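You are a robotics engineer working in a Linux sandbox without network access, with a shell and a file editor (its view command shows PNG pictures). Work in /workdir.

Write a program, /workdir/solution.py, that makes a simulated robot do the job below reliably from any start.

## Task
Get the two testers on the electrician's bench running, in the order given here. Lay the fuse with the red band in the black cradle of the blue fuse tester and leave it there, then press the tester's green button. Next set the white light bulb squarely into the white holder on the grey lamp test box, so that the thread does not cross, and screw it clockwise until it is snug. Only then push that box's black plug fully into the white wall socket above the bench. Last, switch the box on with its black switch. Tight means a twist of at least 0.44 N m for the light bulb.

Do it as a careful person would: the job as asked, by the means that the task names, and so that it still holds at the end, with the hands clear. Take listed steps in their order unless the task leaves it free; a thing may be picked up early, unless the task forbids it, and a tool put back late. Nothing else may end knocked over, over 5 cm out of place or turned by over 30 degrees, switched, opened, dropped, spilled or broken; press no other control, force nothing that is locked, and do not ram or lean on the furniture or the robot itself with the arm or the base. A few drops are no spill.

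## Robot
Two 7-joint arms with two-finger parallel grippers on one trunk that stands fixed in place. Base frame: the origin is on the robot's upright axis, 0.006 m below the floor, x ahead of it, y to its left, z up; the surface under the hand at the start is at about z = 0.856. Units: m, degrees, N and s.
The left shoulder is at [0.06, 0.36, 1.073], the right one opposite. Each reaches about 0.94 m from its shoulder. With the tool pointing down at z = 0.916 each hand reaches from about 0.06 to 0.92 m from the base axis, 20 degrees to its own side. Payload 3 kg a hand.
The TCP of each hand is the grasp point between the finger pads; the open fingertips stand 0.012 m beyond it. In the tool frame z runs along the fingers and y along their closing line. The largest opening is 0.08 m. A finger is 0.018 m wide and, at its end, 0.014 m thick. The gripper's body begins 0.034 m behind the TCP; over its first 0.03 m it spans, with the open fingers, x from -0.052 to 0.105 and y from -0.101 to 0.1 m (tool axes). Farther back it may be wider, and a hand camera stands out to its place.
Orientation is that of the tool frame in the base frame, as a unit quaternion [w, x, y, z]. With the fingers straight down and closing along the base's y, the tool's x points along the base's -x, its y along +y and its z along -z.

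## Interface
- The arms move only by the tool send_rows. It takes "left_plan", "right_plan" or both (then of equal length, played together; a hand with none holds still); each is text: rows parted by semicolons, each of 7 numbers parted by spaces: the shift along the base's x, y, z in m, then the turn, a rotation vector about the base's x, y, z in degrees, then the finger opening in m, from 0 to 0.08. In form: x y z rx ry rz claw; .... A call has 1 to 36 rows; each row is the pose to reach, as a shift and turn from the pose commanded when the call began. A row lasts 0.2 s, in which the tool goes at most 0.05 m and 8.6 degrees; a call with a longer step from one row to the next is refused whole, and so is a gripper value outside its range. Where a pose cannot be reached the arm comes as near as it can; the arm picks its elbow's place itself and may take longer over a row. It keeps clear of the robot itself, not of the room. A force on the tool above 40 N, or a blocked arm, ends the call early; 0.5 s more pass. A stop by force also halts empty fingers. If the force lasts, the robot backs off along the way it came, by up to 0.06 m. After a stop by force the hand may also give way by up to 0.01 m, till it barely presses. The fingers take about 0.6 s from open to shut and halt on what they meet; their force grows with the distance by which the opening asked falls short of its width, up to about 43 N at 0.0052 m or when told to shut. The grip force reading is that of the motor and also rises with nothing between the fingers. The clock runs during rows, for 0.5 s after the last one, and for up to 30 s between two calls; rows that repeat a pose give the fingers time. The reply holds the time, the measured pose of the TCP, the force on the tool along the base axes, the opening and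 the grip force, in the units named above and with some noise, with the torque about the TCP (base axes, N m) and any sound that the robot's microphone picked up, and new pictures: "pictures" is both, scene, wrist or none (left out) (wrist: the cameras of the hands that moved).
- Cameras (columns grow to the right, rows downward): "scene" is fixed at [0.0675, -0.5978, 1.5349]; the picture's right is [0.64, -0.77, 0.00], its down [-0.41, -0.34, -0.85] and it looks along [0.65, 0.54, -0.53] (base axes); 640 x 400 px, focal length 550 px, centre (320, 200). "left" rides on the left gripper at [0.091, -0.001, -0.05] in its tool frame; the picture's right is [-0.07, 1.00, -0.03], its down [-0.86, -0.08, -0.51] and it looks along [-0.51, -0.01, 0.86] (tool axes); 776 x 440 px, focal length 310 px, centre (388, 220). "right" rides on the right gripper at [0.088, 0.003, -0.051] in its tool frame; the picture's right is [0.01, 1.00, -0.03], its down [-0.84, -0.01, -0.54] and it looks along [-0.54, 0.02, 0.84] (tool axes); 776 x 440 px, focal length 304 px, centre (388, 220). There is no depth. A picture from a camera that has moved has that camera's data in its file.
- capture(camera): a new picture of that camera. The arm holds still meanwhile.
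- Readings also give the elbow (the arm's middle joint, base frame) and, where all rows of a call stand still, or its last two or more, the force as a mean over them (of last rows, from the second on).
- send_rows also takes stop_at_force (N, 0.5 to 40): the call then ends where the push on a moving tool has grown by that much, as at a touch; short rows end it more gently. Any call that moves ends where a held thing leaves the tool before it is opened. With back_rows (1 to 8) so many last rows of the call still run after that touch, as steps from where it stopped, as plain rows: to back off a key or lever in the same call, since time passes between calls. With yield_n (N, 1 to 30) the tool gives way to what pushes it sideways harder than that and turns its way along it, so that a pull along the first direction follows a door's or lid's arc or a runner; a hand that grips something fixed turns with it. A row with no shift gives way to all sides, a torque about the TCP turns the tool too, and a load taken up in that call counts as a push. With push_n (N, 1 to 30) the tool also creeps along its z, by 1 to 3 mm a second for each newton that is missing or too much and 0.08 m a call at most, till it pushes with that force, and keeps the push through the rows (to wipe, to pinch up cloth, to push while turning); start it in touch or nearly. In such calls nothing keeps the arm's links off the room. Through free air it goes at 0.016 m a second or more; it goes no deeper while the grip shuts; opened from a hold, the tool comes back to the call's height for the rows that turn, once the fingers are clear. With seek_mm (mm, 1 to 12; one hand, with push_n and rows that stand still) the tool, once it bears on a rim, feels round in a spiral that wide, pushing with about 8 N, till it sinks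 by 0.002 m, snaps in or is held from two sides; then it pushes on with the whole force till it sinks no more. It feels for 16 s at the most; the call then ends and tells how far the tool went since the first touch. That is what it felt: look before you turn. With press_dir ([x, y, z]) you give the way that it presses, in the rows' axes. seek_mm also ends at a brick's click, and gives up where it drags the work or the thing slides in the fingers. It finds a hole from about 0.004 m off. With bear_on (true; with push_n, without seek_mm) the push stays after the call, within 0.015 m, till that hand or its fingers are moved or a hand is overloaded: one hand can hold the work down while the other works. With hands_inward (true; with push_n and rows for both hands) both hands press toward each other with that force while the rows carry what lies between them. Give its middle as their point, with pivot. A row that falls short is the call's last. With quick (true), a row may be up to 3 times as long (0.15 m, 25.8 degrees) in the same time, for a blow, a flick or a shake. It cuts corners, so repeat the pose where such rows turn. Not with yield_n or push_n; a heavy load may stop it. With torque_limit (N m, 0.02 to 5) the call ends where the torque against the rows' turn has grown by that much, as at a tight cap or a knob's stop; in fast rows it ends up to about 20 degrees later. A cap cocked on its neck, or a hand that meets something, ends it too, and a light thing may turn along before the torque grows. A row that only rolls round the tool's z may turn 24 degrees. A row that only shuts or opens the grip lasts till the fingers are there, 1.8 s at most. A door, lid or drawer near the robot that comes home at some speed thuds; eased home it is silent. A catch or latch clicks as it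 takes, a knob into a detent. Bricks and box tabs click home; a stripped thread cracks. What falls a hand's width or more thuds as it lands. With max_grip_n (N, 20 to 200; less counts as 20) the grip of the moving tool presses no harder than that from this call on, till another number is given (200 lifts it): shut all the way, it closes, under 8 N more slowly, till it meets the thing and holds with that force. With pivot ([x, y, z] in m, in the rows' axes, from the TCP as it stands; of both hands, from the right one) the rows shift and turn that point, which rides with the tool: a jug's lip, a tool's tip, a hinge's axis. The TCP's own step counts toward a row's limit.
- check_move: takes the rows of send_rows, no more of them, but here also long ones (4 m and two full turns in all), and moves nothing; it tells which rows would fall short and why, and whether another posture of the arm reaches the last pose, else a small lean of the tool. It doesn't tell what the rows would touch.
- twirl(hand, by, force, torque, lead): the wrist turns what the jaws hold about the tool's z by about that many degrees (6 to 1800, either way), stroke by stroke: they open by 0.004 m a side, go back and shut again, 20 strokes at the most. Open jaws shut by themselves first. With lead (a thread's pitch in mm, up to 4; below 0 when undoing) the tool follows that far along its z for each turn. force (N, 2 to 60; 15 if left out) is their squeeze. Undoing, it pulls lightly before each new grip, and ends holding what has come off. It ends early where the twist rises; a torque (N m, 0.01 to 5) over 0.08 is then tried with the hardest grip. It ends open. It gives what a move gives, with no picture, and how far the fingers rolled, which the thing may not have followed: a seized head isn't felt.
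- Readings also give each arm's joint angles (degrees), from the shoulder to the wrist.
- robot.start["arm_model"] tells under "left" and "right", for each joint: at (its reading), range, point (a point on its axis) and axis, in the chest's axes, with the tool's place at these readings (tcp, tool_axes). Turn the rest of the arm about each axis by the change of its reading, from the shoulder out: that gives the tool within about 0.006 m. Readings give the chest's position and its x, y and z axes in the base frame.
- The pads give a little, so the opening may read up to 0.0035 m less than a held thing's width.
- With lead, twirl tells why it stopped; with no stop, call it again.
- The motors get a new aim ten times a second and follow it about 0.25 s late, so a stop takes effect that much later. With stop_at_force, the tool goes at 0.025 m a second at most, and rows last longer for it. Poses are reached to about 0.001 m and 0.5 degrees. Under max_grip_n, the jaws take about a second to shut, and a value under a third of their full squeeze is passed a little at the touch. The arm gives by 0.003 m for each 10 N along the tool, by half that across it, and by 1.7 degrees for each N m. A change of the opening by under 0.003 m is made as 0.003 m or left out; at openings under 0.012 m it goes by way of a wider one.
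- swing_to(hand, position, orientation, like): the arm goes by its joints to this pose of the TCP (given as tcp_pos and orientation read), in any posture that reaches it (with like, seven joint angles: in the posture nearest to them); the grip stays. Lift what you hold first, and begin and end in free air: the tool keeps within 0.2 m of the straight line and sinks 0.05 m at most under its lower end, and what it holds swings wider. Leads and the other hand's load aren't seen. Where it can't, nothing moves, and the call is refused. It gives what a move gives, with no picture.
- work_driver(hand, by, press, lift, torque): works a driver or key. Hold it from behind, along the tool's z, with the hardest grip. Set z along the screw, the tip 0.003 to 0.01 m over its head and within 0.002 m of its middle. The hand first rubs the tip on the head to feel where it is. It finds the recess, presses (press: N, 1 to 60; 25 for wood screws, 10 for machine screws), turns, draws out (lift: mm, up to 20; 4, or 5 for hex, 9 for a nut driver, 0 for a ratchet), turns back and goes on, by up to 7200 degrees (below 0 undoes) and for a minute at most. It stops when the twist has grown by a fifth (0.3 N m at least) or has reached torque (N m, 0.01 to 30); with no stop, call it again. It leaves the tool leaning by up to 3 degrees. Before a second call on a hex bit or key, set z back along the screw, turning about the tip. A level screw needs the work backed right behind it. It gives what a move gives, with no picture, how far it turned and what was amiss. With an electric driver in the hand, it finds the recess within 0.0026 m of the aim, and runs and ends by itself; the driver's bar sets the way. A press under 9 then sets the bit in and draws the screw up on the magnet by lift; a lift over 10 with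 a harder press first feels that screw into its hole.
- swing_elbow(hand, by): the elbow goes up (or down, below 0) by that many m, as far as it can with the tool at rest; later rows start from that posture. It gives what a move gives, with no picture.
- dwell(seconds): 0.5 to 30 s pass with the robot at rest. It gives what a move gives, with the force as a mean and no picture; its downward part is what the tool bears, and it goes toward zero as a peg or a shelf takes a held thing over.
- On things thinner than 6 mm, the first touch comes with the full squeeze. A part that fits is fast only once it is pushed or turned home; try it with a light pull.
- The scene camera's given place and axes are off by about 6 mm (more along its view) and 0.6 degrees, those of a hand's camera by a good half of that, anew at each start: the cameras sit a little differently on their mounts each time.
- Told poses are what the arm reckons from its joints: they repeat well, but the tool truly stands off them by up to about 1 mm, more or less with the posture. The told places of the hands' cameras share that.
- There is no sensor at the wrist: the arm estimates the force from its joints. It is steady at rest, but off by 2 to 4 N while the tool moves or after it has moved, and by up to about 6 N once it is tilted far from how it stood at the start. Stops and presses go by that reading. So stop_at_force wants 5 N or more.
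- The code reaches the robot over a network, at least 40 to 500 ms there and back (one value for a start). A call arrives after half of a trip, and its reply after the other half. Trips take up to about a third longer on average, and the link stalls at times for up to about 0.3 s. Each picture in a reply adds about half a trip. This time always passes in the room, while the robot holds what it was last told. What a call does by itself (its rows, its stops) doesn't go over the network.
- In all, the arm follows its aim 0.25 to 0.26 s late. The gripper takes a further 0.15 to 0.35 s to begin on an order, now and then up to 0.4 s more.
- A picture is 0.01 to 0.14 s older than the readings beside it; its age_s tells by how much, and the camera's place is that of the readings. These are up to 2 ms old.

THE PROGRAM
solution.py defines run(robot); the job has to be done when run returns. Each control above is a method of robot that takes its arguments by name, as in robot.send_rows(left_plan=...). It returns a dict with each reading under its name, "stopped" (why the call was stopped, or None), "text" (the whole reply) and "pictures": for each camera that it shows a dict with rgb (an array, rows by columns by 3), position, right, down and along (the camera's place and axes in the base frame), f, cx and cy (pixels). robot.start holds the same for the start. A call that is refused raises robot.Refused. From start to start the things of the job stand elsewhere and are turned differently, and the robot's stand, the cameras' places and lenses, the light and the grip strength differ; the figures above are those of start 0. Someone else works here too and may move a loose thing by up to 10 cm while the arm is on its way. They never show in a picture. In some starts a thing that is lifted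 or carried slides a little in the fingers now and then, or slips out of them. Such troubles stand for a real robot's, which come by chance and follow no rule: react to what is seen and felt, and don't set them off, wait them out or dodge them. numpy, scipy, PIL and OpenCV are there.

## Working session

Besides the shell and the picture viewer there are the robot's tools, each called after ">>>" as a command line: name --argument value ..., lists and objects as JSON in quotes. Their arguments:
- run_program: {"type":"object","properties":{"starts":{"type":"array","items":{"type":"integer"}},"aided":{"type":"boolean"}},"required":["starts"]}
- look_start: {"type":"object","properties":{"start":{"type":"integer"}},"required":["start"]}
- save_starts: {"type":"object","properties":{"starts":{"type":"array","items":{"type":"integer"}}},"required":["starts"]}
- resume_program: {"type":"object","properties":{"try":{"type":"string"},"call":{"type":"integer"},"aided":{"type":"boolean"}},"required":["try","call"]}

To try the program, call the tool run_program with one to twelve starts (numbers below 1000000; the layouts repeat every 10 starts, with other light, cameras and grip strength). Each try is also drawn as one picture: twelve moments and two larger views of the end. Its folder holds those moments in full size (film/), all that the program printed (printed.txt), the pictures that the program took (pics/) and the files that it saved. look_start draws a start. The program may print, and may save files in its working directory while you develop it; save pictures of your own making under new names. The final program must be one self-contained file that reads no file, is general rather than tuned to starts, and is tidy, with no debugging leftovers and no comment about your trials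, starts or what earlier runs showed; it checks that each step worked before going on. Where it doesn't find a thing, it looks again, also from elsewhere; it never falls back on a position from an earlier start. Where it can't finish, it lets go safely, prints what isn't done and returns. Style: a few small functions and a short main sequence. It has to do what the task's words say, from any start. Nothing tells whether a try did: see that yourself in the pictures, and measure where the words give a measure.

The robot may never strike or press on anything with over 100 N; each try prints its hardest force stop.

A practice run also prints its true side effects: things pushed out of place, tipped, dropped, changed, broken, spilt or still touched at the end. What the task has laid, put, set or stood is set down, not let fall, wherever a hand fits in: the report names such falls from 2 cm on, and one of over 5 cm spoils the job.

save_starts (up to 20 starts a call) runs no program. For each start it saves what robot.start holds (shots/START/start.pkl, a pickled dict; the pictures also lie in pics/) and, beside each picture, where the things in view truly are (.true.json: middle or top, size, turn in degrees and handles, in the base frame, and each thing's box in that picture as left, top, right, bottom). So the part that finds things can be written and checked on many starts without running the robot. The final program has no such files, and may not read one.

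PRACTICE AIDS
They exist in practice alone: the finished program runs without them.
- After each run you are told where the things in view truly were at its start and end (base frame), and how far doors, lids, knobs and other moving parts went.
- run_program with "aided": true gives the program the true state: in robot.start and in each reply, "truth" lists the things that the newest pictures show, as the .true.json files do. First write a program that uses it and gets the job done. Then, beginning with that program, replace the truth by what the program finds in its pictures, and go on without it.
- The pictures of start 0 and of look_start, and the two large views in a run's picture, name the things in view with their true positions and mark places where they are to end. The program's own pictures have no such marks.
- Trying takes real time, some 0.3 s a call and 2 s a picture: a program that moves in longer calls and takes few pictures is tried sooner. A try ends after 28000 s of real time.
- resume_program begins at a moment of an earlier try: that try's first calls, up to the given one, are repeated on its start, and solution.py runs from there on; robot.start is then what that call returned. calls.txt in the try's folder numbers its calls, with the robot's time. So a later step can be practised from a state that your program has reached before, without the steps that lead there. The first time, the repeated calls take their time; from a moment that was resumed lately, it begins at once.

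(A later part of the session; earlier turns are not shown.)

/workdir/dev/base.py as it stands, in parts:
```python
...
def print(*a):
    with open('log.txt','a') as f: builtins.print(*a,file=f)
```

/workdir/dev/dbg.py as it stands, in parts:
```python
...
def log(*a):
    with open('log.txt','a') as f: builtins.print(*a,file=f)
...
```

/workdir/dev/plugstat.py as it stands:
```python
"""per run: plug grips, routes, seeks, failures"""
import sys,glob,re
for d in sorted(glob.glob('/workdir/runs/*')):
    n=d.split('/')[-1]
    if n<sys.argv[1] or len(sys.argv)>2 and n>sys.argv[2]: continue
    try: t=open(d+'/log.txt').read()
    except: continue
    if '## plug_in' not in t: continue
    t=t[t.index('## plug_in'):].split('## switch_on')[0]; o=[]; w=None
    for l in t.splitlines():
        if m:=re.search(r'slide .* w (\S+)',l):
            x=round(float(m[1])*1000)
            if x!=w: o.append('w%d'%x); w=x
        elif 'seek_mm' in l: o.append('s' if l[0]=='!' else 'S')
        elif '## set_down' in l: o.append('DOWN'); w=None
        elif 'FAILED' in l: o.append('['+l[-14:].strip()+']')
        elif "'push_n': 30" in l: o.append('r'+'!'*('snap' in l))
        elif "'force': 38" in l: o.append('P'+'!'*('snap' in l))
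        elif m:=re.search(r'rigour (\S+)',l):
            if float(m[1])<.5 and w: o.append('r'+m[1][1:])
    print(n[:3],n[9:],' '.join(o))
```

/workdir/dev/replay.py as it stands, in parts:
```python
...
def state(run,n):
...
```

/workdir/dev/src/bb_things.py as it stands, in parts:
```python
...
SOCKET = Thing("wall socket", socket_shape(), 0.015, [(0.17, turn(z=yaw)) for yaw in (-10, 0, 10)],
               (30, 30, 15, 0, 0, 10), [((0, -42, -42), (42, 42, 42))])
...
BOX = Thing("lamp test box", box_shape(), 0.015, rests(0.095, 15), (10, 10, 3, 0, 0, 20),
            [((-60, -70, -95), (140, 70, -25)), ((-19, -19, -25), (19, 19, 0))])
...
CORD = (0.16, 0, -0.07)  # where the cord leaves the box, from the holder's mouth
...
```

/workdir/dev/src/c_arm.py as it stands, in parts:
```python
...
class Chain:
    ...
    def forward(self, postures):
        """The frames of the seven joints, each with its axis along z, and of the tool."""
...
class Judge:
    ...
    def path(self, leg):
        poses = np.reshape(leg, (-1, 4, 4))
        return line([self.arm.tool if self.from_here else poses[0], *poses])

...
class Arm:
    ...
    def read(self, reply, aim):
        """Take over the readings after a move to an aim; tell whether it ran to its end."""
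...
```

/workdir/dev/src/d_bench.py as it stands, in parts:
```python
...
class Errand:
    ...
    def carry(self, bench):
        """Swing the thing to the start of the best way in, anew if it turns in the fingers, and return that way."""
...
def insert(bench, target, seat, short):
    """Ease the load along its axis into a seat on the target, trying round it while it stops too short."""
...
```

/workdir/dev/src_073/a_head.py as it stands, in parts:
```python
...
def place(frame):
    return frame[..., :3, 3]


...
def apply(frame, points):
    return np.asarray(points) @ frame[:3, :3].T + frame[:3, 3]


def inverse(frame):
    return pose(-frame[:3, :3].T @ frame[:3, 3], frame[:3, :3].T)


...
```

View /tmp/m.png

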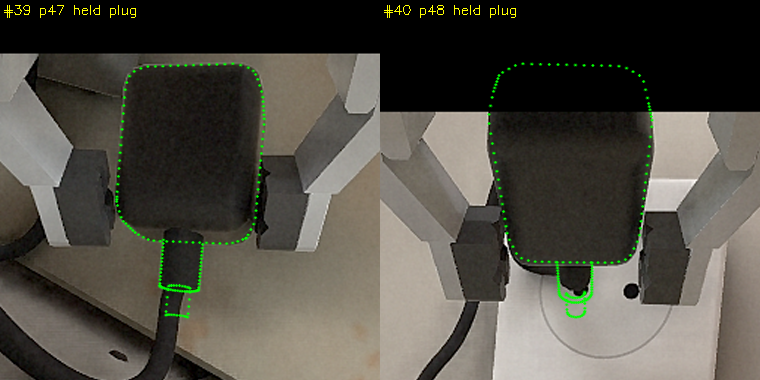

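```bash
cd /workdir && n=$(grep -n '^#37 ' runs/076_start188/log.txt | cut -d: -f1); sed -n "$n,+36p" runs/076_start188/log.txt | cut -c1-165; python3 dev/t_swing.py 076_start188 39 188 202 2>&1 | tail -16 | cut -c1-200
```

```text
#37 [179] fit plug sup 0.77 ev 199 err [-0.5 -1.   0.5] yaw 113 tilt 1.2 (true 113 1)
. allows False
. allows False
. allows False
. allows False
. allows True
. allows True
. allows True
. allows True
# chose cost 5.5 head 12 lean 42 xz 0.6 -> head -4 lean 50 xz -0.8 gap 7 7 open 0.050
.180 swing_to r t 346.7 [0.8375, -0.2708, 0.9565] F [-0.5, 1.6, 0.7] M [-0.18, 0.06, -0.1] w 0.0796 q [52, 54, -52, 96, 25, 13, 82] dq 0.4   
.181 swing_to r t 348.3 [0.8605, -0.2941, 0.9472] F [1.2, 0.9, -0.3] M [-0.28, 0.16, 0.05] w 0.0796 q [42, 53, -43, 88, 56, 17, 95] dq 2.0   
.182 swing_to r t 349.6 [0.8709, -0.2908, 0.9257] F [0.9, 0.6, -0.2] M [-0.19, -0.13, 0.03] w 0.0796 q [35, 54, -37, 83, 81, 22, 102] dq 1.2   
.183 send_rows r t 351.6 [0.8709, -0.291, 0.9254] F [1.1, 0.5, -0.2] M [-0.17, -0.1, 0.04] w 0.0496 q [35, 54, -37, 83, 81, 22, 102]    
.184 picture 46
#38 [184] confirm plug sup 0.67 ev 52 err [ 0.1  0.3 -0.2] yaw 113 tilt 1.2 (true 113 1)
.185 send_rows r t 357.8 [0.9017, -0.2774, 0.8874] F [0.9, 1.7, 0.3] M [-0.29, -0.02, -0.05] w 0.0496 q [32, 63, -36, 71, 79, 22, 107]  {'stop_at_force': 9}  
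.186 send_rows r t 359.6 [0.9017, -0.2773, 0.8876] F [1.7, 1.8, 2.6] M [-0.28, -0.01, -0.05] w 0.0384 q [32, 63, -36, 71, 79, 22, 107]    
.187 send_rows r t 360.8 [0.9022, -0.2772, 0.8991] F [0.8, 0.3, -0.5] M [-0.18, -0.1, -0.13] w 0.0384 q [32, 62, -36, 72, 78, 23, 108]    
.188 picture 47
#39 [188] held plug sup 0.67 ev 41 err [ 0.   0.9 -0.6] yaw 112 tilt 3.0 (true 111 1)
#    slide [-0.1  0.4  0. ] [-0.9  1.6  0.9] w 0.0384
# chose cost 0.0 head 4 lean 51 xz -0.8 -> head 4 lean 51 xz -0.8 gap 15 open 0.048
# chose cost 0.0 head 4 lean 51 xz -0.8 -> head 4 lean 51 xz -0.8 gap 15 open 0.048
# route 2557 rigour 0.54 11
.189 swing_to r t 378.1 [0.9083, -0.2804, 0.9326] F [-3.1, 1.4, -3.2] M [-0.4, -0.01, -0.14] w 0.0383 q [19, 54, -16, 73, 68, 14, 108] dq 1.5   
.190 swing_to r t 379.5 [0.9019, -0.3043, 0.9734] F [1.0, 2.0, -1.5] M [-0.25, -0.02, -0.25] w 0.0383 q [4, 47, 5, 78, 60, 3, 109] dq 0.6   
.191 swing_to r t 380.8 [0.8837, -0.3153, 1.0052] F [1.0, 0.5, -1.1] M [-0.19, -0.01, 0.06] w 0.0383 q [-10, 43, 23, 87, 47, -7, 106] dq 2.8   
.192 swing_to r t 382.1 [0.8612, -0.3762, 1.0573] F [0.8, 1.3, -2.2] M [-0.18, 0.06, 0.04] w 0.0383 q [-25, 38, 37, 95, 46, -12, 97] dq 10.0   
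.193 swing_to r t 383.2 [0.8657, -0.4374, 1.0712] F [-2.3, 5.9, -2.8] M [-0.26, 0.14, 0.23] w 0.038 q [-30, 37, 35, 95, 31, -9, 99] dq 0.5   
.194 swing_to r t 384.4 [0.8738, -0.4464, 1.0806] F [-0.3, 2.4, -3.3] M [-0.15, 0.02, 0.16] w 0.038 q [-32, 38, 34, 94, 19, -4, 86] dq 0.4   
.195 swing_to r t 385.5 [0.877, -0.4567, 1.0856] F [0.4, 3.3, -2.6] M [-0.31, 0.08, 0.07] w 0.038 q [-35, 39, 36, 92, 8, 0, 71] dq 0.3   
.196 swing_to r t 386.8 [0.8826, -0.4601, 1.0941] F [0.8, 3.2, -2.2] M [-0.29, -0.05, 0.04] w 0.038 q [-38, 41, 38, 90, -10, 1, 56] dq 3.2   
.197 swing_to r t 388.1 [0.8826, -0.4658, 1.0972] F [2.4, 2.9, -1.9] M [-0.02, -0.09, 0.05] w 0.038 q [-41, 43, 40, 89, -29, 0, 42] dq 5.1   
.198 swing_to r t 389.4 [0.878, -0.4738, 1.0955] F [2.2, 5.5, -1.1] M [0.06, -0.07, 0.13] w 0.0373 q [-45, 46, 43, 87, -52, 0, 31] dq 3.2   
.199 swing_to r t 391.0 [0.8644, -0.4768, 1.0582] F [1.9, 6.6, 5.7] M [0.04, -0.23, 0.17] w 0.0361 q [-48, 47, 44, 89, -63, 2, 29] dq 1.2   
.200 swing_to r t 391.9 [0.8546, -0.4729, 1.0249] F [2.5, 7.2, 9.7] M [0.0, -0.42, 0.27] w 0.0362 q [-47, 47, 42, 91, -65, 2, 26] dq 2.4   
Traceback (most recent call last):
  File "/workdir/dev/t_swing.py", line 24, in <module>
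    print(n,np.degrees(c).round(),plan._tool(T),[(N[i][:8],round(1000*g[i].min()),sph(i).tolist()) for i in o[:3]])
                                                  ~^^^
TypeError: only integer scalar arrays can be converted to a scalar index
```

```bash
cd /workdir && ls runs | grep -E 'start[0-9]*8$' | tail -24 | tr '\n' ' '; for r in 06 07; do python3 dev/plugstat.py $r 2>&1 | grep -E '^[0-9]+ [0-9]*8 ' | cut -c1-150; done; for d in runs/07[0346]_start*8; do echo $d; A='## plug_in' W=120 dev/lg ${d#runs/} 'chose|slide' | sed -n '2,9p' | grep -v 'cost 0.0'; done
```

```text
039_start8 040_start8 041_start8 060_start108 061_start108 064_start118 066_start128 067_start128 069_start138 070_start138 071_start138 072_start138 073_start138 073_start148 073_start158 074_start158 074_start168 074_start178 074_start188 074_start198 074_start208 075_start188 076_start188 076_start208 060 108 w38 r.48 w37 s r r [s no clear way] [s no clear way] [s no clear way] r.33 r.48 [s no clear way] [s no clear way]
061 108 w38 s r r
064 118 w36 [s no clear way] DOWN [s no clear way] w53 s r!
067 128 w38 r.38 w36 [s no clear way] DOWN [ere to be seen] [ere to be seen] [ere to be seen]
069 138 w36 r.48 s r!
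070 138 w36 r.48 [ped on its way] r.29 DOWN [s no clear way] [s no clear way] [s no clear way] [s no clear way] [s no clear way] [s no clear way] [s n
071 138 [s no clear way] [s no clear way] [s no clear way]
072 138 w40 DOWN w44 DOWN w40 DOWN [s no clear way] w56 DOWN w36 s r!
073 138 w36 r.29 s r!
073 148 w57 DOWN [s no clear way] w53 r.26 S r!
073 158 w37 [ped on its way] w36 DOWN [s no clear way] [s no clear way] [s no clear way] [s no clear way] [s no clear way] [s no clear way] [s no clea
074 158 w37 r.42 w36 s r!
074 168 w36 S S r r!
074 178 w36 r.48 s r r!
074 188 w38 w37 S w36 S r r [ere to be seen] [ere to be seen] [ere to be seen] [ere to be seen] [ere to be seen] [ere to be seen] [ere to be seen] [er
074 198 w36 r.42 s r!
074 208 w38 r.48 s r r
076 188 w38 w36 [s no clear way] [s no clear way] DOWN [s no clear way] [s no clear way] [s no clear way] [s no clear way] [s no clear way] [s no clea
076 208 [s no clear way] w39 r.38 s r r w37 s w36 s r!
070 138 w36 r.48 [ped on its way] r.29 DOWN [s no clear way] [s no clear way] [s no clear way] [s no clear way] [s no clear way] [s no clear way] [s n
071 138 [s no clear way] [s no clear way] [s no clear way]
072 138 w40 DOWN w44 DOWN w40 DOWN [s no clear way] w56 DOWN w36 s r!
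073 138 w36 r.29 s r!
073 148 w57 DOWN [s no clear way] w53 r.26 S r!
073 158 w37 [ped on its way] w36 DOWN [s no clear way] [s no clear way] [s no clear way] [s no clear way] [s no clear way] [s no clear way] [s no clea
074 158 w37 r.42 w36 s r!
074 168 w36 S S r r!
074 178 w36 r.48 s r r!
074 188 w38 w37 S w36 S r r [ere to be seen] [ere to be seen] [ere to be seen] [ere to be seen] [ere to be seen] [ere to be seen] [ere to be seen] [er
074 198 w36 r.42 s r!
074 208 w38 r.48 s r r
076 188 w38 w36 [s no clear way] [s no clear way] DOWN [s no clear way] [s no clear way] [s no clear way] [s no clear way] [s no clear way] [s no clea
076 208 [s no clear way] w39 r.38 s r r w37 s w36 s r!
runs/070_start138
# chose cost 5.5 13/41/0.6 -> -2/50/-0.8 gap 7 13 open 0.050
# slide [-0.3 2.9 0.4] [-7.1 -0. -9.7] w 0.0361
# slide [-0.4 0.2 0.6] [-0.1 0.1 0.] w 0.0362
# chose cost 0.8 38/40/0.6 -> 38/40/0.6 gap 11 open 0.046
# chose cost 0.8 38/40/0.6 -> 38/40/0.6 gap 11 open 0.046
# slide [0.3 0. 0.5] [0.2 0.1 -0.2] w 0.0359
runs/073_start138
# chose cost 5.5 14/41/0.6 -> -2/50/-0.8 gap 7 14 open 0.050
# slide [-0.6 2.8 0.1] [-7.1 0.1 -9.7] w 0.0365
# slide [-0.5 -0.4 0.9] [-0.1 0.1 -0.] w 0.0361
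# slide [-0.5 0.1 0.3] [-0. 0.2 0.1] w 0.0361
# slide [0.1 0.4 -0.2] [0.4 1.1 -0.4] w 0.0356
# chose cost 2.8 7/10/-0.2 -> 2/10/-0.2 gap 25 open 0.080
runs/073_start148
# chose cost 21.2 -45/50/0.8 -> -30/50/0.8 gap 3 15 open 0.070
# slide [-0.4 3.1 -0.7] [-0.7 0. 0.5] w 0.0572
# slide [-0.2 0.5 0.2] [-0.3 0.1 0.2] w 0.0572
# chose cost -6.2 -35/38/-0.6 -> 30/66/0.5 gap 8 29 open 0.074
# slide [-0.6 0.1 0.9] [0. -0.4 -0.] w 0.0529
runs/073_start158
# chose cost 5.3 23/40/0.6 -> -2/50/-0.8 gap 5 13 open 0.050
# slide [0.5 2.8 0.5] [-0.2 -0. -9.8] w 0.0367
# slide [0.3 -0.1 0.1] [0.1 -0. -0.2] w 0.0364
# chose cost 6.5 37/40/0.6 -> 37/40/0.6 gap 11 open 0.046
# chose cost 6.5 37/40/0.6 -> 37/40/0.6 gap 11 open 0.046
# slide [-0. -0.9 0.4] [-0. 0. -0.] w 0.036
runs/074_start158
# chose cost 5.3 23/40/0.6 -> -2/50/-0.8 gap 6 13 open 0.050
# slide [-0.8 2.7 -1.] [-0.2 -0. -9.7] w 0.0367
# slide [-0.5 0.2 -0.3] [0.1 -0.1 -0.1] w 0.036
# slide [1.4 -0.5 1.9] [-0. -0. 0.] w 0.036
# slide [0.2 -0.1 0.5] [0. 0.8 0.] w 0.036
# chose cost 2.8 7/10/-0.2 -> 2/10/-0.2 gap 25 open 0.080
runs/074_start168
# chose cost 5.5 13/42/0.6 -> -2/50/-0.8 gap 7 12 open 0.050
# slide [0.2 2.6 0.] [-6.8 0.2 -10.1] w 0.0361
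# slide [-1.7 0.4 -2.] [-0.3 -0.2 0.3] w 0.0361
# slide [-0.3 -0.1 0.] [0.1 -0.2 -0.2] w 0.0361
# slide [-0.5 -0.2 -0.3] [-0. -1.1 0.] w 0.0361
# slide [-0.1 -0.1 0.4] [0. -0.1 -0.] w 0.0361
runs/074_start178
# chose cost 5.5 12/43/0.6 -> -3/50/-0.8 gap 5 9 open 0.050
# slide [0.1 3.3 -0.2] [-7. 0.1 -9.8] w 0.036
# slide [0.6 -0.2 0.2] [-0.1 0. -0.1] w 0.036
# slide [0.1 0.2 0.] [-0.1 -0. 0.1] w 0.036
# slide [-0.4 -0.2 -0.8] [0.1 -0.4 -0.2] w 0.036
# chose cost 2.5 67/0/-0.0 -> 62/0/-0.0 gap 40 open 0.080
runs/074_start188
# chose cost 5.5 13/42/0.6 -> -4/50/-0.8 gap 7 6 open 0.050
# slide [-0.6 1.4 0.5] [-0.8 0.3 0.9] w 0.038
# slide [-1.7 1.3 -2.1] [-0.3 0. 0.4] w 0.0374
# slide [-0.6 -0. -0.3] [-0.1 -0.1 0.1] w 0.0374
# slide [-0.7 1.7 -1.6] [-5.3 -0.4 -11.8] w 0.0362
# slide [-0.2 -0.9 -0.4] [-0.4 -0.1 0.2] w 0.0362
runs/074_start198
# chose cost 5.5 13/41/0.6 -> -2/50/-0.8 gap 7 13 open 0.050
# slide [-0.1 2.9 -0.8] [-7.1 0.1 -9.6] w 0.036
# slide [0.6 -0.4 0.4] [-0.1 -0.1 -0.1] w 0.036
# slide [0.1 -0.1 -0.1] [-0. -0.1 0.1] w 0.036
# slide [-0.1 0.1 -0.1] [0.1 -0.3 -0.] w 0.036
# chose cost 2.8 7/10/-0.2 -> 2/10/-0.2 gap 26 open 0.080
runs/074_start208
# chose cost 5.5 12/43/0.6 -> -3/50/-0.8 gap 7 10 open 0.050
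# slide [0.1 1.2 -0.4] [-0.5 0.1 0.7] w 0.0378
# slide [-0.6 0.1 -0.2] [0.1 0.1 -0.1] w 0.0378
# slide [-0.2 0.1 0.3] [0.1 0.1 -0.1] w 0.0378
# slide [-0.2 -0.3 -0.1] [0.2 1. -0.2] w 0.0378
# chose cost 1.1 -2/46/-0.7 -> -2/46/-0.7 gap 13 open 0.000
runs/076_start188
# chose cost 5.5 12/42/0.6 -> -4/50/-0.8 gap 7 7 open 0.050
# slide [-0.1 0.4 0.] [-0.9 1.6 0.9] w 0.0384
# slide [-0. 2.4 -10.8] [-0.2 -54.1 -13.2] w 0.0361
# slide [3.6 -0.1 0.2] [-0.2 -16.2 0.5] w 0.0361
runs/076_start208
# chose cost 4.8 13/44/0.7 -> -3/50/-0.8 gap 4 6 open 0.050
# slide [0.4 1.1 0.7] [0.1 -0.4 -0.1] w 0.0394
# slide [-0.5 -0.4 0.3] [0.2 0.1 -0.3] w 0.0394
# slide [-0.4 0.5 0.3] [-0. 0.4 0.] w 0.0394
# slide [-0.2 -0.3 0.2] [0.3 1.4 -0.4] w 0.0394
# slide [-8.5 0.3 7.7] [-8.7 6.8 -7.5] w 0.0367
```

```bash
cd /workdir && cat > dev/carry.py <<'E'
"""python3 dev/carry.py PREFIX : the plug's first carry: sleeve positions in the socket's frame and forces"""
import sys,re,glob,numpy as np
for d in sorted(glob.glob(f'/workdir/runs/{sys.argv[1]}')):
    t=open(d+'/log.txt').read()
    if '## plug_in' not in t: continue
    t=t[t.index('## plug_in'):]
    parts=re.split(r'#\d+ \[\d+\] held plug',t)
    for p in parts[1:]:
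        p=p.split('picture')[0]
        rows=re.findall(r'swing_to r t \S+ (\[.*?\]) F (\[.*?\])',p)
        if len(rows)<3: continue
        P=np.array([eval(a) for a,b in rows]); F=np.array([eval(b) for a,b in rows])
        k=P[:,2].argmax(); j=np.linalg.norm(F,axis=1).argmax()
        print(d.split('/')[-1],len(rows),'top',(1000*(P[k]-P[-1])).round(),'maxF',F[j],'at',j,(1000*(P[j]-P[-1])).round(),'endF',F[-1])
E
python3 dev/carry.py '07*' 2>&1 | cut -c1-170 | tail -70
```

```text
070_start132 7 top [ -7. -34.   1.] maxF [-6.1  1.7 -3.6] at 6 [0. 0. 0.] endF [-6.1  1.7 -3.6]
070_start132 3 top [0. 0. 0.] maxF [-3.   0.5 -1. ] at 1 [-12.  12. -70.] endF [-2.6 -1.1 -0.2]
070_start133 11 top [0. 0. 0.] maxF [-5.1  0.9 -2. ] at 10 [0. 0. 0.] endF [-5.1  0.9 -2. ]
070_start133 4 top [ 23. -66.   8.] maxF [-4.6  0.8  0.7] at 1 [ 23. -66.   8.] endF [-1.2 -1.7  0.4]
070_start134 3 top [39. 14. 21.] maxF [ 2.9  4.  -1.8] at 2 [0. 0. 0.] endF [ 2.9  4.  -1.8]
070_start134 7 top [-33.  12.   2.] maxF [ 0.8  2.4 -0.2] at 6 [0. 0. 0.] endF [ 0.8  2.4 -0.2]
070_start134 3 top [0. 0. 0.] maxF [ 0.5  2.1 -1.3] at 2 [0. 0. 0.] endF [ 0.5  2.1 -1.3]
070_start135 7 top [0. 0. 0.] maxF [-0.4  2.2 -4.1] at 6 [0. 0. 0.] endF [-0.4  2.2 -4.1]
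070_start135 3 top [0. 0. 0.] maxF [ 1.7  4.1 -2.6] at 0 [ 10. -12. -82.] endF [ 0.9  2.6 -2. ]
070_start138 14 top [-28.  24.  32.] maxF [ 1.4 -2.8 -2.8] at 4 [-65. 220. -75.] endF [ 0.  -1.4  0.4]
070_start138 12 top [  -2. -238.  193.] maxF [-2.  -2.8 -2. ] at 10 [ 43. -10.  14.] endF [-0.6 -2.1  0.6]
070_start138 3 top [0. 0. 0.] maxF [-1.1 -1.7 -0.9] at 0 [ 43. -39. -20.] endF [ 0.2 -1.6 -0.9]
070_start139 7 top [0. 0. 0.] maxF [ 1.6 -2.9 -2.2] at 4 [  -4.  -81. -105.] endF [ 1.1 -1.4 -1.8]
070_start141 12 top [0. 0. 0.] maxF [-2.2  2.1 -3.1] at 9 [ -1. -10.  -4.] endF [-3.   0.9 -2.5]
070_start141 7 top [0. 0. 0.] maxF [-3.1  1.  -2.3] at 1 [ 47.  -9. -83.] endF [-1.2  1.2 -0.9]
070_start146 10 top [-1. 20. 20.] maxF [-0.9 -7.8  0.2] at 9 [0. 0. 0.] endF [-0.9 -7.8  0.2]
070_start146 6 top [0. 0. 0.] maxF [-0.6 -4.4 -0.5] at 2 [-38. 128. -61.] endF [0.3 0.4 0.7]
072_start138 4 top [14.  8. 13.] maxF [ 0.1 -0.3 -2. ] at 3 [0. 0. 0.] endF [ 0.1 -0.3 -2. ]
072_start138 3 top [21.  2.  9.] maxF [ 3.  -1.7 -1.3] at 2 [0. 0. 0.] endF [ 3.  -1.7 -1.3]
072_start138 4 top [37. -6. 27.] maxF [ 1.6 -2.8 -1. ] at 3 [0. 0. 0.] endF [ 1.6 -2.8 -1. ]
072_start138 3 top [ 13. -29.   4.] maxF [ 1.1 -0.6 -2.2] at 0 [ 13. -29.   4.] endF [ 0.1 -1.8 -0.1]
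072_start138 14 top [22. 66. 90.] maxF [ 0.7 -3.5 -1. ] at 0 [ -64.  220. -127.] endF [-0.6 -1.9  1.4]
073_start138 10 top [-52.  63. 100.] maxF [-0.5 -2.3 -2.7] at 1 [-33. 196. -26.] endF [-1.1 -1.6 -1.1]
073_start142 7 top [ -6. -38.   1.] maxF [-3.1  0.9 -2.7] at 5 [ -3. -17.   1.] endF [-2.3  0.  -2.7]
073_start142 3 top [0. 0. 0.] maxF [ 0.8  0.2 -1.7] at 1 [-11.  16. -68.] endF [ 0.2  1.2 -1.1]
073_start144 3 top [43. 21. 23.] maxF [ 0.4  1.8 -1.7] at 1 [43. 21. 23.] endF [-0.3  0.2 -0.6]
073_start144 7 top [0. 0. 0.] maxF [ 0.3  2.2 -2.8] at 2 [-49.   9. -18.] endF [-0.3  2.5 -2.3]
073_start144 3 top [0. 0. 0.] maxF [ 1.3 -0.1 -1.1] at 2 [0. 0. 0.] endF [ 1.3 -0.1 -1.1]
073_start147 8 top [0. 0. 0.] maxF [ 0.2  1.8 -6.4] at 2 [-115.   84.  -40.] endF [-1.   0.7 -3.8]
073_start147 4 top [0. 0. 0.] maxF [ 1.5 -1.9 -0.9] at 0 [  -8.  -19. -116.] endF [-0.5 -1.4 -0.8]
073_start148 4 top [0. 0. 0.] maxF [1.7 1.2 2.2] at 2 [12.  2. -5.] endF [1.  1.1 1.9]
073_start148 14 top [  2. 208.  33.] maxF [ 2.8 -1.2 -0.1] at 3 [-26. 203. -59.] endF [0.9 1.4 1.1]
073_start148 5 top [0. 0. 0.] maxF [ 1.9 -0.1  1.8] at 1 [  3.  -4. -62.] endF [ 0.6  1.  -1. ]
073_start149 13 top [-1.  4.  5.] maxF [-0.9  1.1  5.3] at 11 [-1.  4.  5.] endF [-0.4  1.6  4.5]
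073_start149 4 top [0. 0. 0.] maxF [-1.5  1.3  3.9] at 0 [ 24.  42. -86.] endF [-0.6  1.4  2. ]
073_start156 9 top [ 6. 22.  4.] maxF [-5.9 -9.5  2.1] at 8 [0. 0. 0.] endF [-5.9 -9.5  2.1]
073_start156 6 top [0. 0. 0.] maxF [-17.7  -4.9   6.6] at 2 [ -23.  108. -101.] endF [-2.1  1.3  1.6]
073_start158 4 top [0. 0. 0.] maxF [ 0.3  2.3 -2.2] at 3 [0. 0. 0.] endF [ 0.3  2.3 -2.2]
073_start158 4 top [0. 0. 0.] maxF [ 1.3  1.7 -1.1] at 3 [0. 0. 0.] endF [ 1.3  1.7 -1.1]
074_start158 17 top [ 19.  50. 104.] maxF [ 1.7  2.7 -3.6] at 13 [14. -7. 87.] endF [ 0.9  1.9 -0.8]
074_start166 10 top [-3. 11. 28.] maxF [ 2.4 -4.2  1.6] at 9 [0. 0. 0.] endF [ 2.4 -4.2  1.6]
074_start166 6 top [0. 0. 0.] maxF [ 3.6 -1.4  2.6] at 2 [ -5. 110. -35.] endF [-0.8  1.6 -1.6]
074_start168 12 top [23.  2. 85.] maxF [ 6.6  8.9 12.5] at 10 [ -7. -26.  15.] endF [ 4.5 -1.5 11.1]
074_start176 9 top [ 0. -1.  9.] maxF [ 2.7  2.6 -6.4] at 6 [ 0. -1.  9.] endF [ 0.5 -1.7 -5.5]
074_start176 7 top [0. 0. 0.] maxF [ 1.9  2.7 -5.3] at 0 [  -0.   10. -109.] endF [ 0.4  0.1 -2.3]
074_start178 11 top [-55.  39.  36.] maxF [ 3.6 -1.9 -1.3] at 2 [-78. 203. -68.] endF [-2.3 -0.4  0.9]
074_start188 13 top [22. -3. 93.] maxF [ 2.4  6.6 -0.1] at 9 [ 18. -10.  93.] endF [-0.7 -0.7  0.5]
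074_start198 16 top [23. 22. 98.] maxF [ 1.2  5.  -1.3] at 12 [ 14. -26.  76.] endF [ 0.8  0.3 -1.1]
074_start208 14 top [  6.  69. 105.] maxF [ 2.2 -3.7 -0.6] at 5 [-55. 166.  57.] endF [ 2.3 -0.6  1.5]
076_start188 13 top [22. -2. 88.] maxF [2.5 7.2 9.7] at 11 [-6. -9. 16.] endF [-2.1  1.5  7.7]
076_start208 15 top [  2.  57. 121.] maxF [ 2.2 -4.2 -1.2] at 2 [-26. 211. -59.] endF [ 0.6 -1.6  1.7]
076_start208 5 top [9. 1. 2.] maxF [ 1.6 -1.8  3.2] at 1 [ 6. -7. -1.] endF [ 1.8 -1.5  1.2]
076_start210 6 top [0. 0. 0.] maxF [-2.6  0.9  0. ] at 4 [-1. -2. -2.] endF [-1.4  0.2 -0.7]
076_start210 3 top [0. 0. 0.] maxF [-1.7 -0.4  0.2] at 1 [ 21. -18. -15.] endF [-0.3 -0.5  0.2]
076_start211 12 top [0. 0. 0.] maxF [-1.2 -0.3  4.8] at 11 [0. 0. 0.] endF [-1.2 -0.3  4.8]
076_start211 6 top [0. 0. 0.] maxF [0.9 0.2 5.2] at 0 [  25.  -33. -117.] endF [-0.8  1.6  1.9]
076_start212 3 top [0. 0. 0.] maxF [ 1.6 -2.4 -0.8] at 2 [0. 0. 0.] endF [ 1.6 -2.4 -0.8]
076_start212 7 top [-14. -64.  12.] maxF [-5.  -3.3 -1.8] at 5 [-14. -64.  12.] endF [-3.  -2.2 -0.5]
076_start212 4 top [0. 0. 0.] maxF [ 0.3 -3.5 -0.4] at 1 [ -8.  17. -50.] endF [ 1.  -1.6  0.6]
076_start213 6 top [0. 0. 0.] maxF [-2.   2.6 -1.5] at 5 [0. 0. 0.] endF [-2.   2.6 -1.5]
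076_start213 3 top [ 20. -86.   5.] maxF [-0.6  0.6 -1.6] at 1 [ 20. -86.   5.] endF [ 0.  -0.6  1. ]
076_start214 3 top [50. 16. 22.] maxF [-2.   1.4 -0.8] at 0 [84. 39.  7.] endF [-1.2  0.   1.4]
076_start214 7 top [0. 0. 0.] maxF [-3.9 -0.6 -1.4] at 3 [-34.   5.  -4.] endF [-3.6 -0.2 -0.2]
076_start214 3 top [0. 0. 0.] maxF [-3.   0.7 -2.1] at 1 [  5.  15. -37.] endF [-2.2  0.4 -0.2]
076_start215 10 top [ -7. -64.   3.] maxF [ 0.4 -3.8 -1.9] at 9 [0. 0. 0.] endF [ 0.4 -3.8 -1.9]
076_start215 4 top [0. 0. 0.] maxF [ 0.4 -2.3 -1.4] at 0 [  11.    4. -104.] endF [ 1.8 -0.5 -1.1]
076_start217 9 top [ 0. -3.  4.] maxF [ 0.   0.5 -9.1] at 2 [-117.   87.  -41.] endF [-1.1  2.3 -2.5]
076_start217 4 top [0. 0. 0.] maxF [ 0.2 -0.4 -3. ] at 3 [0. 0. 0.] endF [ 0.2 -0.4 -3. ]
076_start219 13 top [-0. -1.  5.] maxF [-0.3 -3.7 -2.4] at 9 [  1.   0. -19.] endF [-2.4 -1.8 -1.8]
076_start219 4 top [0. 0. 0.] maxF [-1.6 -2.3 -1.2] at 0 [ 24.  47. -82.] endF [-1.8 -2.1 -0.6]
```

```bash
cd /workdir && cat dev/t_swing.py; cat dev/rr; ls dev; sed -n 1,60p dev/restore.py
```

```text
"""python3 dev/t_swing.py RUN FIT first last [LOAD] : model clearance (things at their true places) along the logged swing postures"""
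import sys,re; sys.path.insert(0,'/workdir/dev')
from replay import *
run=sys.argv[1]; b,F=state(run,int(sys.argv[2])); Q=[]
TH={t.name:t for t in vars(plan).values() if isinstance(t,Thing)}
kind,name,fr,V=F[int(sys.argv[2])]; load=None
if kind=='held':
    b.frames[TH[name]]=fr
    if len(sys.argv)>5: load=TH[name]; b.arm.load=load,inverse(fr)@b.arm.tool
    elif name=='plug': b.frames[PLUG]=b.frames[SOCKET]@PLUGGED
log=open(glob.glob('/workdir/runs/%s*'%run)[0]+'/log.txt').read()
m=re.search(r'## plug_in call (\d+)',log)
if m and int(m[1])<int(sys.argv[3]): b.frames[BULB]=b.frames[BOX]@HOLDER
for l in log.split('\n'):
    m=re.match(r'.(\d+) \w+ (.) t .* w (\S+) q \[([^]]*)\]',l)
    if m and int(sys.argv[3])<=int(m[1])<=int(sys.argv[4]): Q.append((m[1],np.radians(eval(m[4])),float(m[3]))); side=m[2]
if side=='l': b.arm,b.idle=b.idle,b.arm
arm=b.arm
L=pickle.load(open(glob.glob('/workdir/runs/%s*'%run)[0]+'/log.pkl','rb'))
bl=b.blocks(load); N=names(bl)
for (n0,a,w),(n,c,w) in zip(Q,Q[1:]):
    arm.width=w; S=arm.body(np.linspace(a,c,12)); g=np.array([gaps(S,[x]) for x in bl]); o=np.argsort(g.min((1,2)))[:3]
    T=arm.chain.forward(c[None])[7][0]; sph=lambda i: apply(inverse(T),S[-1][g[i].min(0).argmin()][:3]).round(2)
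    print(n,np.degrees(c).round(),plan._tool(T),[(N[i][:8],round(1000*g[i].min()),sph(i).tolist()) for i in o[:3]])
#!/bin/bash
# dev/rr NAME : route benchmark
cd /workdir; o=/tmp/rr_$1; shift; (python3 dev/t_route.py 0 2 $@ > $o.0 2>&1 & python3 dev/t_route.py 1 2 $@ > $o.1 2>&1; wait); sort -n $o.0 $o.1 > $o
awk '{n++; c+=$4; t+=$5; for(k=0;k<=12;k+=2) if($3<k) h[k]++; if($3==-99) b++} END{printf "n %d calls %d time %.0f blocked %d  below:",n,c,t,b; for(k=0;k<=12;k+=2) printf " %d:%d",k,h[k]; print ""}' $o
at.py
ba.py
bandset.py
base.py
carry.py
cases.py
common.py
crop.py
dbg.py
dbg2.py
downs.py
e1.py
e2.py
e3.py
e4.py
e5.py
e6.py
e7.py
e8.py
e9.py
e_steps_shove.py
e_steps_slidefirst.py
errs.py
fits.py
heldset.py
jit.py
jit2.py
kin.py
layouts.pkl
lg
lint.py
mk
mont.py
nofuse.py
oddset.py
pics.py
plan.py
plugstat.py
pp
replay.py
restore.py
routes.pkl
routes.py
rr
seekstat.py
spans.py
src
src_017
src_020
src_022
src_023
src_025
src_027
src_033
src_034
src_038
src_038b
src_041
src_044
src_054
src_056
src_060
src_062
src_065
src_067
src_070
src_073
sub.py
swings.pkl
t_boxbulb.py
t_cal.py
t_cord.py
t_find.py
t_fit.py
t_give.py
t_held.py
t_lib.py
t_odd.py
t_piv.py
t_push.py
t_route.py
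t_swing.py
t_tumb2.py
t_tumbled.py
th
tr.py
tumbled.pkl
tune1.py
v_held.py
vis.py
way.py
ways.py
why.py
x0.py
x1.py
x_bulb.py
x_end.py
x_far.py
x_go.py
x_ins.py
x_plug.py
x_seek.py
x_side.py
x_slide.py

def restore(robot,runname,n):
    F=pickle.load(open(f'/workdir/runs/{runname}/fits.pkl','rb')); TH={t.name:t for t in globals().values() if isinstance(t,Thing)}; b=Bench(robot)
    L=pickle.load(open(f'/workdir/runs/{runname}/log.pkl','rb'))
    for kind,name,fr,V in F[:n+1]:
        if kind=='fit': b.frames[TH[name]]=fr
        if kind=='fit' and name=='wall socket': b.ground=raised(fr,-.17)
    k,cam=V[-1]; p=L[k]; r=p['reply']; w,x,y,z=r['right_orientation']; T=pose(r['right_tcp_pos'],Rotation.from_quat([x,y,z,w]).as_matrix())
    told=pose(p['position'],np.transpose([p[a] for a in('right','down','along')])); b.arm.mount_error=inverse(T)@cam@inverse(told)@T
    b.arm.aim=b.arm.tool
    if kind=='held': b.arm.load=TH[name],inverse(fr)@b.arm.tool; b.arm.opening=0
    return b
```

```bash
cd /workdir && cat > dev/sleeve.py <<'E'
"""python3 dev/sleeve.py RUN.. : the plug and its cord's stiff end, in the socket's frame, along the first long carry"""
import sys,re; sys.path.insert(0,'/workdir/dev')
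from replay import *
for run in sys.argv[1:]:
    t=open(f'/workdir/runs/{run}/log.txt').read(); t=t[t.index('## plug_in'):]
    for m in re.finditer(r'#(\d+) \[\d+\] held plug',t):
        rows=re.findall(r'swing_to r t \S+ \[.*?\] F (\[.*?\]).* q (\[.*?\])',t[m.end():].split('picture')[0])
        if len(rows)>5: break
    b,F=state(run,int(m[1])); fr=F[int(m[1])][2]; grip=inverse(fr)@b.arm.tool; S=inverse(b.frames[SOCKET]); print(run,m[1],'outlet',(1000*apply(S@b.frames[BOX],CORD)).round())
    for f,q in rows[-9:]:
        P=S@b.arm.chain.forward(np.radians([eval(q)]))[7][0]@inverse(grip)
        print('  plug',np.int32(1000*place(P)),'cord',np.int32(1000*apply(P,(0,-.08,0))),f)
E
python3 dev/sleeve.py 076_start188 074_start168 074_start198 074_start158 076_start208 2>&1 | tail -52 | cut -c1-110
```

```text
076_start188 39 outlet [ -15.   68. -144.]
  plug [-52  18  51] cord [13 54 77] [-2.3, 5.9, -2.8]
  plug [-44   0  47] cord [10 57 58] [-0.3, 2.4, -3.3]
  plug [-33  -7  62] cord [ 5 62 54] [0.4, 3.3, -2.6]
  plug [-23 -10  79] cord [-1 57 43] [0.8, 3.2, -2.2]
  plug [-20  -6  89] cord [-8 44 29] [2.4, 2.9, -1.9]
  plug [-23  -4  90] cord [-13  18  14] [2.2, 5.5, -1.1]
  plug [-37 -12  56] cord [-30  -2 -22] [1.9, 6.6, 5.7]
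  plug [-46  -2  25] cord [-42   0 -54] [2.5, 7.2, 9.7]
  plug [-41   9   3] cord [-40  10 -76] [-2.1, 1.5, 7.7]
074_start168 31 outlet [ -13.   67. -145.]
  plug [-57  81  14] cord [ 14 106  39] [-0.4, -2.7, -5.0]
  plug [-52  47  42] cord [16 80 67] [0.7, -2.3, -4.7]
  plug [-34  34  57] cord [19 92 64] [0.7, -2.3, -4.3]
  plug [-26   3  75] cord [11 70 51] [-1.3, -0.3, -3.0]
  plug [-19  -9  96] cord [ 2 45 42] [1.7, 0.9, -2.7]
  plug [-23 -24  87] cord [-10  -1  12] [2.0, 5.1, -1.5]
  plug [-36 -25  48] cord [-29 -14 -30] [4.7, 6.7, 4.6]
  plug [-45 -19  24] cord [-41 -16 -55] [6.6, 8.9, 12.5]
  plug [-39   9   7] cord [-38   9 -72] [4.5, -1.5, 11.1]
074_start198 31 outlet [ -14.   68. -145.]
  plug [-67 163   1] cord [-67 168 -78] [3.8, 2.7, -0.5]
  plug [-37 108  42] cord [-32 130 -34] [1.3, 2.5, -2.8]
  plug [-26  75  71] cord [-18  95  -5] [0.8, 1.9, -1.8]
  plug [-24  62  87] cord [-13  77   9] [2.4, 2.8, -2.6]
  plug [-20  28 106] cord [-8 35 28] [0.1, 3.5, -2.4]
  plug [-25 -33  77] cord [-17 -35  -2] [1.2, 5.0, -1.3]
  plug [-37 -67  44] cord [-35 -75 -34] [0.5, 3.3, -0.2]
  plug [-45 -70  -1] cord [-47 -79 -81] [1.0, 2.7, 1.2]
  plug [-40   3   0] cord [-41   4 -80] [0.8, 0.3, -1.1]
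074_start158 37 outlet [ -13.   67. -145.]
  plug [-81  97  68] cord [-73 111  -9] [2.6, 0.8, -2.0]
  plug [-63 106  43] cord [-58 123 -34] [1.5, 1.3, -1.6]
  plug [-43  94  70] cord [-33 115  -5] [0.4, 1.8, -3.4]
  plug [-34  80  83] cord [-24  97   5] [1.2, 1.6, -2.9]
  plug [-26  44  93] cord [-15  50  14] [2.2, 2.6, -2.9]
  plug [-27  -9  91] cord [-16 -13  12] [1.7, 2.7, -3.6]
  plug [-37 -38  43] cord [-34 -45 -36] [1.0, 2.7, -2.1]
  plug [-45 -51   8] cord [-46 -60 -70] [1.5, 3.9, -1.0]
  plug [-40  10   1] cord [-39  11 -78] [0.9, 1.9, -0.8]
076_start208 31 outlet [ -14.   69. -144.]
  plug [-49 109  75] cord [-28 125   0] [2.7, -1.6, -0.2]
  plug [-47  84  79] cord [-26  98   3] [2.1, -2.5, -2.0]
  plug [-46  79 106] cord [-21  91  31] [3.6, -2.0, -0.9]
  plug [-44  60 124] cord [-21  50  48] [1.7, -1.5, -1.6]
  plug [-48  58  84] cord [-26  28  13] [1.1, -2.3, -0.7]
  plug [-58  44  86] cord [-26   0  29] [1.5, -1.0, 1.0]
  plug [-41  42  37] cord [-23  11 -34] [1.5, -1.7, -1.5]
  plug [-38  28   9] cord [-31  12 -68] [0.2, -1.0, 1.3]
  plug [-38  -6   2] cord [-38  -7 -77] [0.6, -1.6, 1.7]
```

```bash
cd /workdir && for s in 215; do awk '/## plug_in/{p=1} /## switch_on/{p=0} p' runs/076_start$s/log.txt | awk '/held plug/{p=1} p' | grep -vE 'swing_to|picture|allows|route|chose' | sed -E 's/q \[[^]]*\]//; s/send_rows r//; s/.press_dir.: \[[^]]*\]//' | cut -c1-190 | head -70; done
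```

```text
#39 [209] held plug sup 0.54 ev 18 err [-0.  -0.6 -0.8] yaw 46 tilt 7.8 (true 46 6)
#    slide [ 0.1  0.6 -0.8] [-6.8  3.5  0. ] w 0.0362
#40 [220] held plug sup 0.56 ev 20 err [ 0.6 -0.  -0.5] yaw -95 tilt 90.0 (true -96 93)
#    slide [ 0.2 -0.4 -0.2] [ 0.   0.1 -0.2] w 0.0362
#41 [221] held plug sup 0.54 ev 19 err [ 0.5 -0.1 -0.8] yaw -95 tilt 89.7 (true -96 93)
#    slide [ 0.2 -0.1  0. ] [-0.   0.3  0.1] w 0.0362
#42 [221] confirm wall socket sup 0.51 ev 15 err [ 1.9  0.7 -0.3] yaw -4 tilt 0.0 (true -94 90)
.222  t 403.2 [0.7834, -0.4365, 1.0204] F [0.3, -2.6, -1.6] M [-0.1, 0.24, 0.21] w 0.0362     
!223  t 405.5 [0.7965, -0.4377, 1.02] F [0.5, -2.6, -1.3] M [0.01, 0.15, 0.34] w 0.0362   {'stop_at_force': 6}  stopped in row 9 (right hand): the force on the tool changed by as much as was
!224  t 419.6 [0.8014, -0.4387, 1.0216] F [1.3, -2.8, -1.7] M [0.0, 0.04, 0.5] w 0.0358   {'push_n': 12, , 'seek_mm': 6}  stopped in row 2 (right hand): it sank and bears again, or is held f
#43 [225] held plug sup 0.50 ev 15 err [0.3 0.1 0.2] yaw -95 tilt 91.3 (true -95 90)
#    slide [-0.2  0.2 -0.5] [-0.2 -1.6  0.6] w 0.0358
.226  t 425.5 [0.8081, -0.439, 1.023] F [-29.8, -2.3, -1.0] M [-0.14, -0.08, -0.02] w 0.0358   {'push_n': 30, }  
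.227  t 431.1 [0.8087, -0.4392, 1.0232] F [-31.6, -2.5, 1.5] M [0.25, -0.12, 0.02] w 0.0358   {'push_n': 30, }  
.228  t 432.5 [0.8087, -0.4392, 1.0232] F [-31.9, -3.1, 1.1] M [0.28, -0.11, 0.03] w 0.0358     
.229  t 433.9 [0.8088, -0.4392, 1.0232] F [-34.6, -11.5, 1.9] M [0.3, -0.1, 0.24] w 0.0358   {'stop_at_force': 10}  
.230  t 434.6 [0.8088, -0.4393, 1.0232] F [-32.2, -2.7, -1.5] M [0.26, -0.09, 0.02] w 0.0358     
.231  t 436.4 [0.7919, -0.4383, 1.0198] F [0.8, -2.6, -1.2] M [0.01, 0.17, 0.39] w 0.0358     
#44 [232] held plug sup 0.51 ev 16 err [ 1.9 -0.3  0.7] yaw -95 tilt 86.2 (true -95 88)
#    slide [ 0.2  0.1 -0.9] [-0.1  4.4 -0.1] w 0.0358
#45 [232] confirm wall socket sup 0.46 ev 10 err [ 0.8  0.5 -0.5] yaw -5 tilt 0.0 (true -94 90)
.233  t 437.8 [0.7853, -0.4371, 1.0219] F [1.0, -1.5, -1.5] M [-0.06, 0.07, 0.12] w 0.0358     
!234  t 440.3 [0.7996, -0.4389, 1.0216] F [1.9, -4.0, -0.8] M [-0.16, 0.19, 0.46] w 0.0358   {'stop_at_force': 6}  stopped in row 10 (right hand): the force on the tool changed by as much as
!235  t 444.8 [0.806, -0.4392, 1.022] F [-0.1, -2.4, 0.4] M [-0.13, 0.37, 0.45] w 0.0358   {'push_n': 12, , 'seek_mm': 6}  stopped in row 2 (right hand): it sank and bears again, or is held 
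#46 [236] held plug sup 0.45 ev 11 err [ 2.5 -0.2  1.5] yaw -94 tilt 88.7 (true -94 91)
#    slide [-0.1 -0.1 -0.4] [0.  0.6 0. ] w 0.0358
.237  t 446.0 [0.8061, -0.4393, 1.0217] F [-13.0, -2.4, 0.8] M [-0.24, 0.37, 0.22] w 0.0358   {'push_n': 30, }  
.238  t 446.8 [0.8062, -0.4394, 1.0218] F [-12.1, -3.4, 0.1] M [-0.12, 0.4, 0.32] w 0.0358   {'push_n': 30, }  
.239  t 448.1 [0.8062, -0.4394, 1.0219] F [-11.8, -3.3, -0.1] M [-0.1, 0.38, 0.35] w 0.0358     
!240  t 449.7 [0.8062, -0.4393, 1.022] F [-2.9, -4.0, 0.4] M [-0.16, 0.41, 0.35] w 0.0358   {'stop_at_force': 10}  stopped in row 3 (right hand): the force on the tool changed by as much as 
.241  t 450.5 [0.8062, -0.4393, 1.022] F [-2.3, -3.8, -0.1] M [-0.15, 0.41, 0.31] w 0.0358     
.242  t 452.2 [0.8062, -0.4392, 1.0219] F [0.8, -2.3, 0.1] M [-0.08, 0.37, 0.36] w 0.0518     
#! FAILED the right hand finds no clear way
.243  t 456.9 [0.7675, -0.4363, 1.0303] F [1.7, -2.4, -3.0] M [0.01, -0.09, 0.35] w 0.0518   {'stop_at_force': 10}  
.248  t 464.9 [0.7574, -0.4395, 1.1451] F [1.6, -0.5, -1.0] M [0.19, 0.21, 0.09] w 0.08     
#47 [254] fit plug sup 0.70 ev 153 err [-0.6  0.2 -0.4] yaw -96 tilt 89.8 (true -94 89)
#48 [254] fit plug sup 0.70 ev 152 err [-0.6  0.2 -0.4] yaw -96 tilt 89.8 (true -94 89)
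.260  t 484.7 [0.7476, -0.4453, 1.0217] F [0.6, -2.4, -1.3] M [-0.15, 0.17, 0.52] w 0.0     
#49 [261] confirm plug sup 0.65 ev 47 err [-0.4  0.2 -0.3] yaw -96 tilt 89.8 (true -94 89)
.262  t 486.1 [0.7692, -0.4356, 1.022] F [0.1, -2.9, -2.0] M [-0.33, -0.02, 0.35] w 0.0     
!263  t 489.5 [0.7822, -0.4377, 1.021] F [-6.1, -1.4, 0.1] M [-0.31, 0.22, 0.55] w 0.0   {'stop_at_force': 38}  stopped in row 15 (right hand): the force on the tool changed by as much as wa
.264  t 491.1 [0.7492, -0.445, 1.0219] F [0.9, -2.5, -2.2] M [0.07, 0.16, 0.23] w 0.0     
.269  t 499.4 [0.7615, -0.4643, 1.144] F [0.7, -0.6, -1.4] M [0.01, 0.29, 0.21] w 0.08     
#50 [274] fit plug sup 0.66 ev 130 err [ 0.4  0.  -1. ] yaw -94 tilt 89.1 (true -94 89)
#51 [274] fit plug sup 0.66 ev 129 err [ 0.4  0.2 -1. ] yaw -93 tilt 89.2 (true -94 89)
#! FAILED the plug is not fully in
## plug_in call 274 cpu 86
#52 [280] fit plug sup 0.67 ev 132 err [ 0.6  0.1 -1.4] yaw -94 tilt 88.6 (true -94 89)
#53 [280] fit plug sup 0.67 ev 132 err [ 0.6  0.1 -1.4] yaw -94 tilt 88.6 (true -94 89)
#54 [286] fit plug sup 0.57 ev 94 err [ 0.6  0.3 -0.9] yaw -91 tilt 89.4 (true -94 89)
#55 [286] fit plug sup 0.57 ev 94 err [ 0.6  0.4 -0.9] yaw -91 tilt 89.3 (true -94 89)
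.289  t 532.3 [0.7525, -0.4491, 1.0275] F [-0.1, -3.1, -1.5] M [-0.1, 0.31, 0.54] w 0.0     
#56 [290] confirm plug sup 0.66 ev 51 err [ 0.2  0.4 -0.6] yaw -91 tilt 89.3 (true -94 89)
.291  t 533.6 [0.7725, -0.4387, 1.0218] F [-0.9, -2.1, -1.8] M [-0.08, 0.01, 0.38] w 0.0     
!292  t 537.2 [0.7845, -0.44, 1.0198] F [-7.0, -1.3, -1.5] M [-0.19, -0.02, 0.39] w 0.0   {'stop_at_force': 38} snap stopped in row 15 (right hand): the force on the tool changed by as much 
.293  t 538.7 [0.7541, -0.4485, 1.0277] F [0.7, -2.1, -2.1] M [0.07, 0.25, 0.35] w 0.0     
.297  t 545.9 [0.7657, -0.4646, 1.1434] F [0.5, 0.4, -0.7] M [-0.16, 0.29, 0.09] w 0.08     
#57 [302] fit plug sup 0.65 ev 126 err [ 0.2  0.1 -1.3] yaw -94 tilt 90.0 (true -94 90)
#58 [302] fit plug sup 0.65 ev 125 err [ 0.2  0.1 -1.3] yaw -94 tilt 90.0 (true -94 90)
```

```bash
cd /workdir && cat dev/x_side.py; sed -E 's/send_rows r//; s/.press_dir.: \[[^]]*\]//' runs/075_start188/log.txt | cut -c1-230 | head -12; grep -E '^.(22[6-9]|23[5-9]|240) ' runs/076_start215/log.txt | sed -E 's/.* q / q /' | cut -c1-60; grep -E '^ *(229|237|238)\b' runs/076_start215/calls.txt | cut -c1-400
```

```text
def run(robot):
    b=restore(robot,RUN,FIT); arm=b.arm
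    r=robot.dwell(seconds=1); log(r['text'][:600])
    n=(arm.tool@inverse(arm.load[1]))[:3,2]; a=arm.aim
    for s in (1,-1):
        log('touch',arm.feel(a@shift(y=s*0.006),8),place(inverse(a)@arm.tool))
    check_load(arm)
.1 dwell r t 422.0 [0.8881, -0.4659, 0.9959] F [-25.8, 3.4, -8.7] M [-0.16, 0.02, 0.43] w 0.036 q [-34, 49, 31, 82, -57, 9, 34]  {'seconds': 1}  
t: 422.0
left_tcp_pos: [0.3395, 0.4197, 1.2503]
left_orientation: [0.13, -0.002, 0.992, -0.001]
left_contact_force: [1.2, -0.5, -1.1]
left_mean force: [1.1, -0.45, -1.24]
left_moment: [-0.04, 0.06, 0.07]
left_gripper_width: 0.0799
left_grasp_force: 0.0
left_joint angles: [-2.8, -58.7, -6.4, 142.7, -3.7, 81.1, -6.5]
left_elbow: [-0.1679, 0.358, 1.3069]
right_tcp_pos: [0.8881, -0.4659, 0.9959]
 q [-71, 73, 80, 104, -157, 34, 91]  {'push_n': 30, 'press_d
 q [-70, 67, 76, 103, -158, 31, 97]  {'push_n': 30, 'press_d
 q [-70, 68, 77, 103, -158, 32, 96]    
 q [-70, 68, 77, 103, -157, 32, 96]  {'stop_at_force': 10}  
 q [-73, 76, 81, 105, -161, 34, 90]  {'push_n': 12, 'press_d
.236 picture 52
 q [-73, 77, 82, 105, -163, 34, 91]  {'push_n': 30, 'press_d
 q [-74, 83, 84, 105, -163, 35, 84]  {'push_n': 30, 'press_d
 q [-74, 83, 84, 105, -163, 35, 84]    
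 q [-74, 85, 85, 106, -162, 36, 82]  {'stop_at_force': 10}  
229 433.9 s send_rows
237 446.0 s send_rows
238 446.8 s send_rows
```

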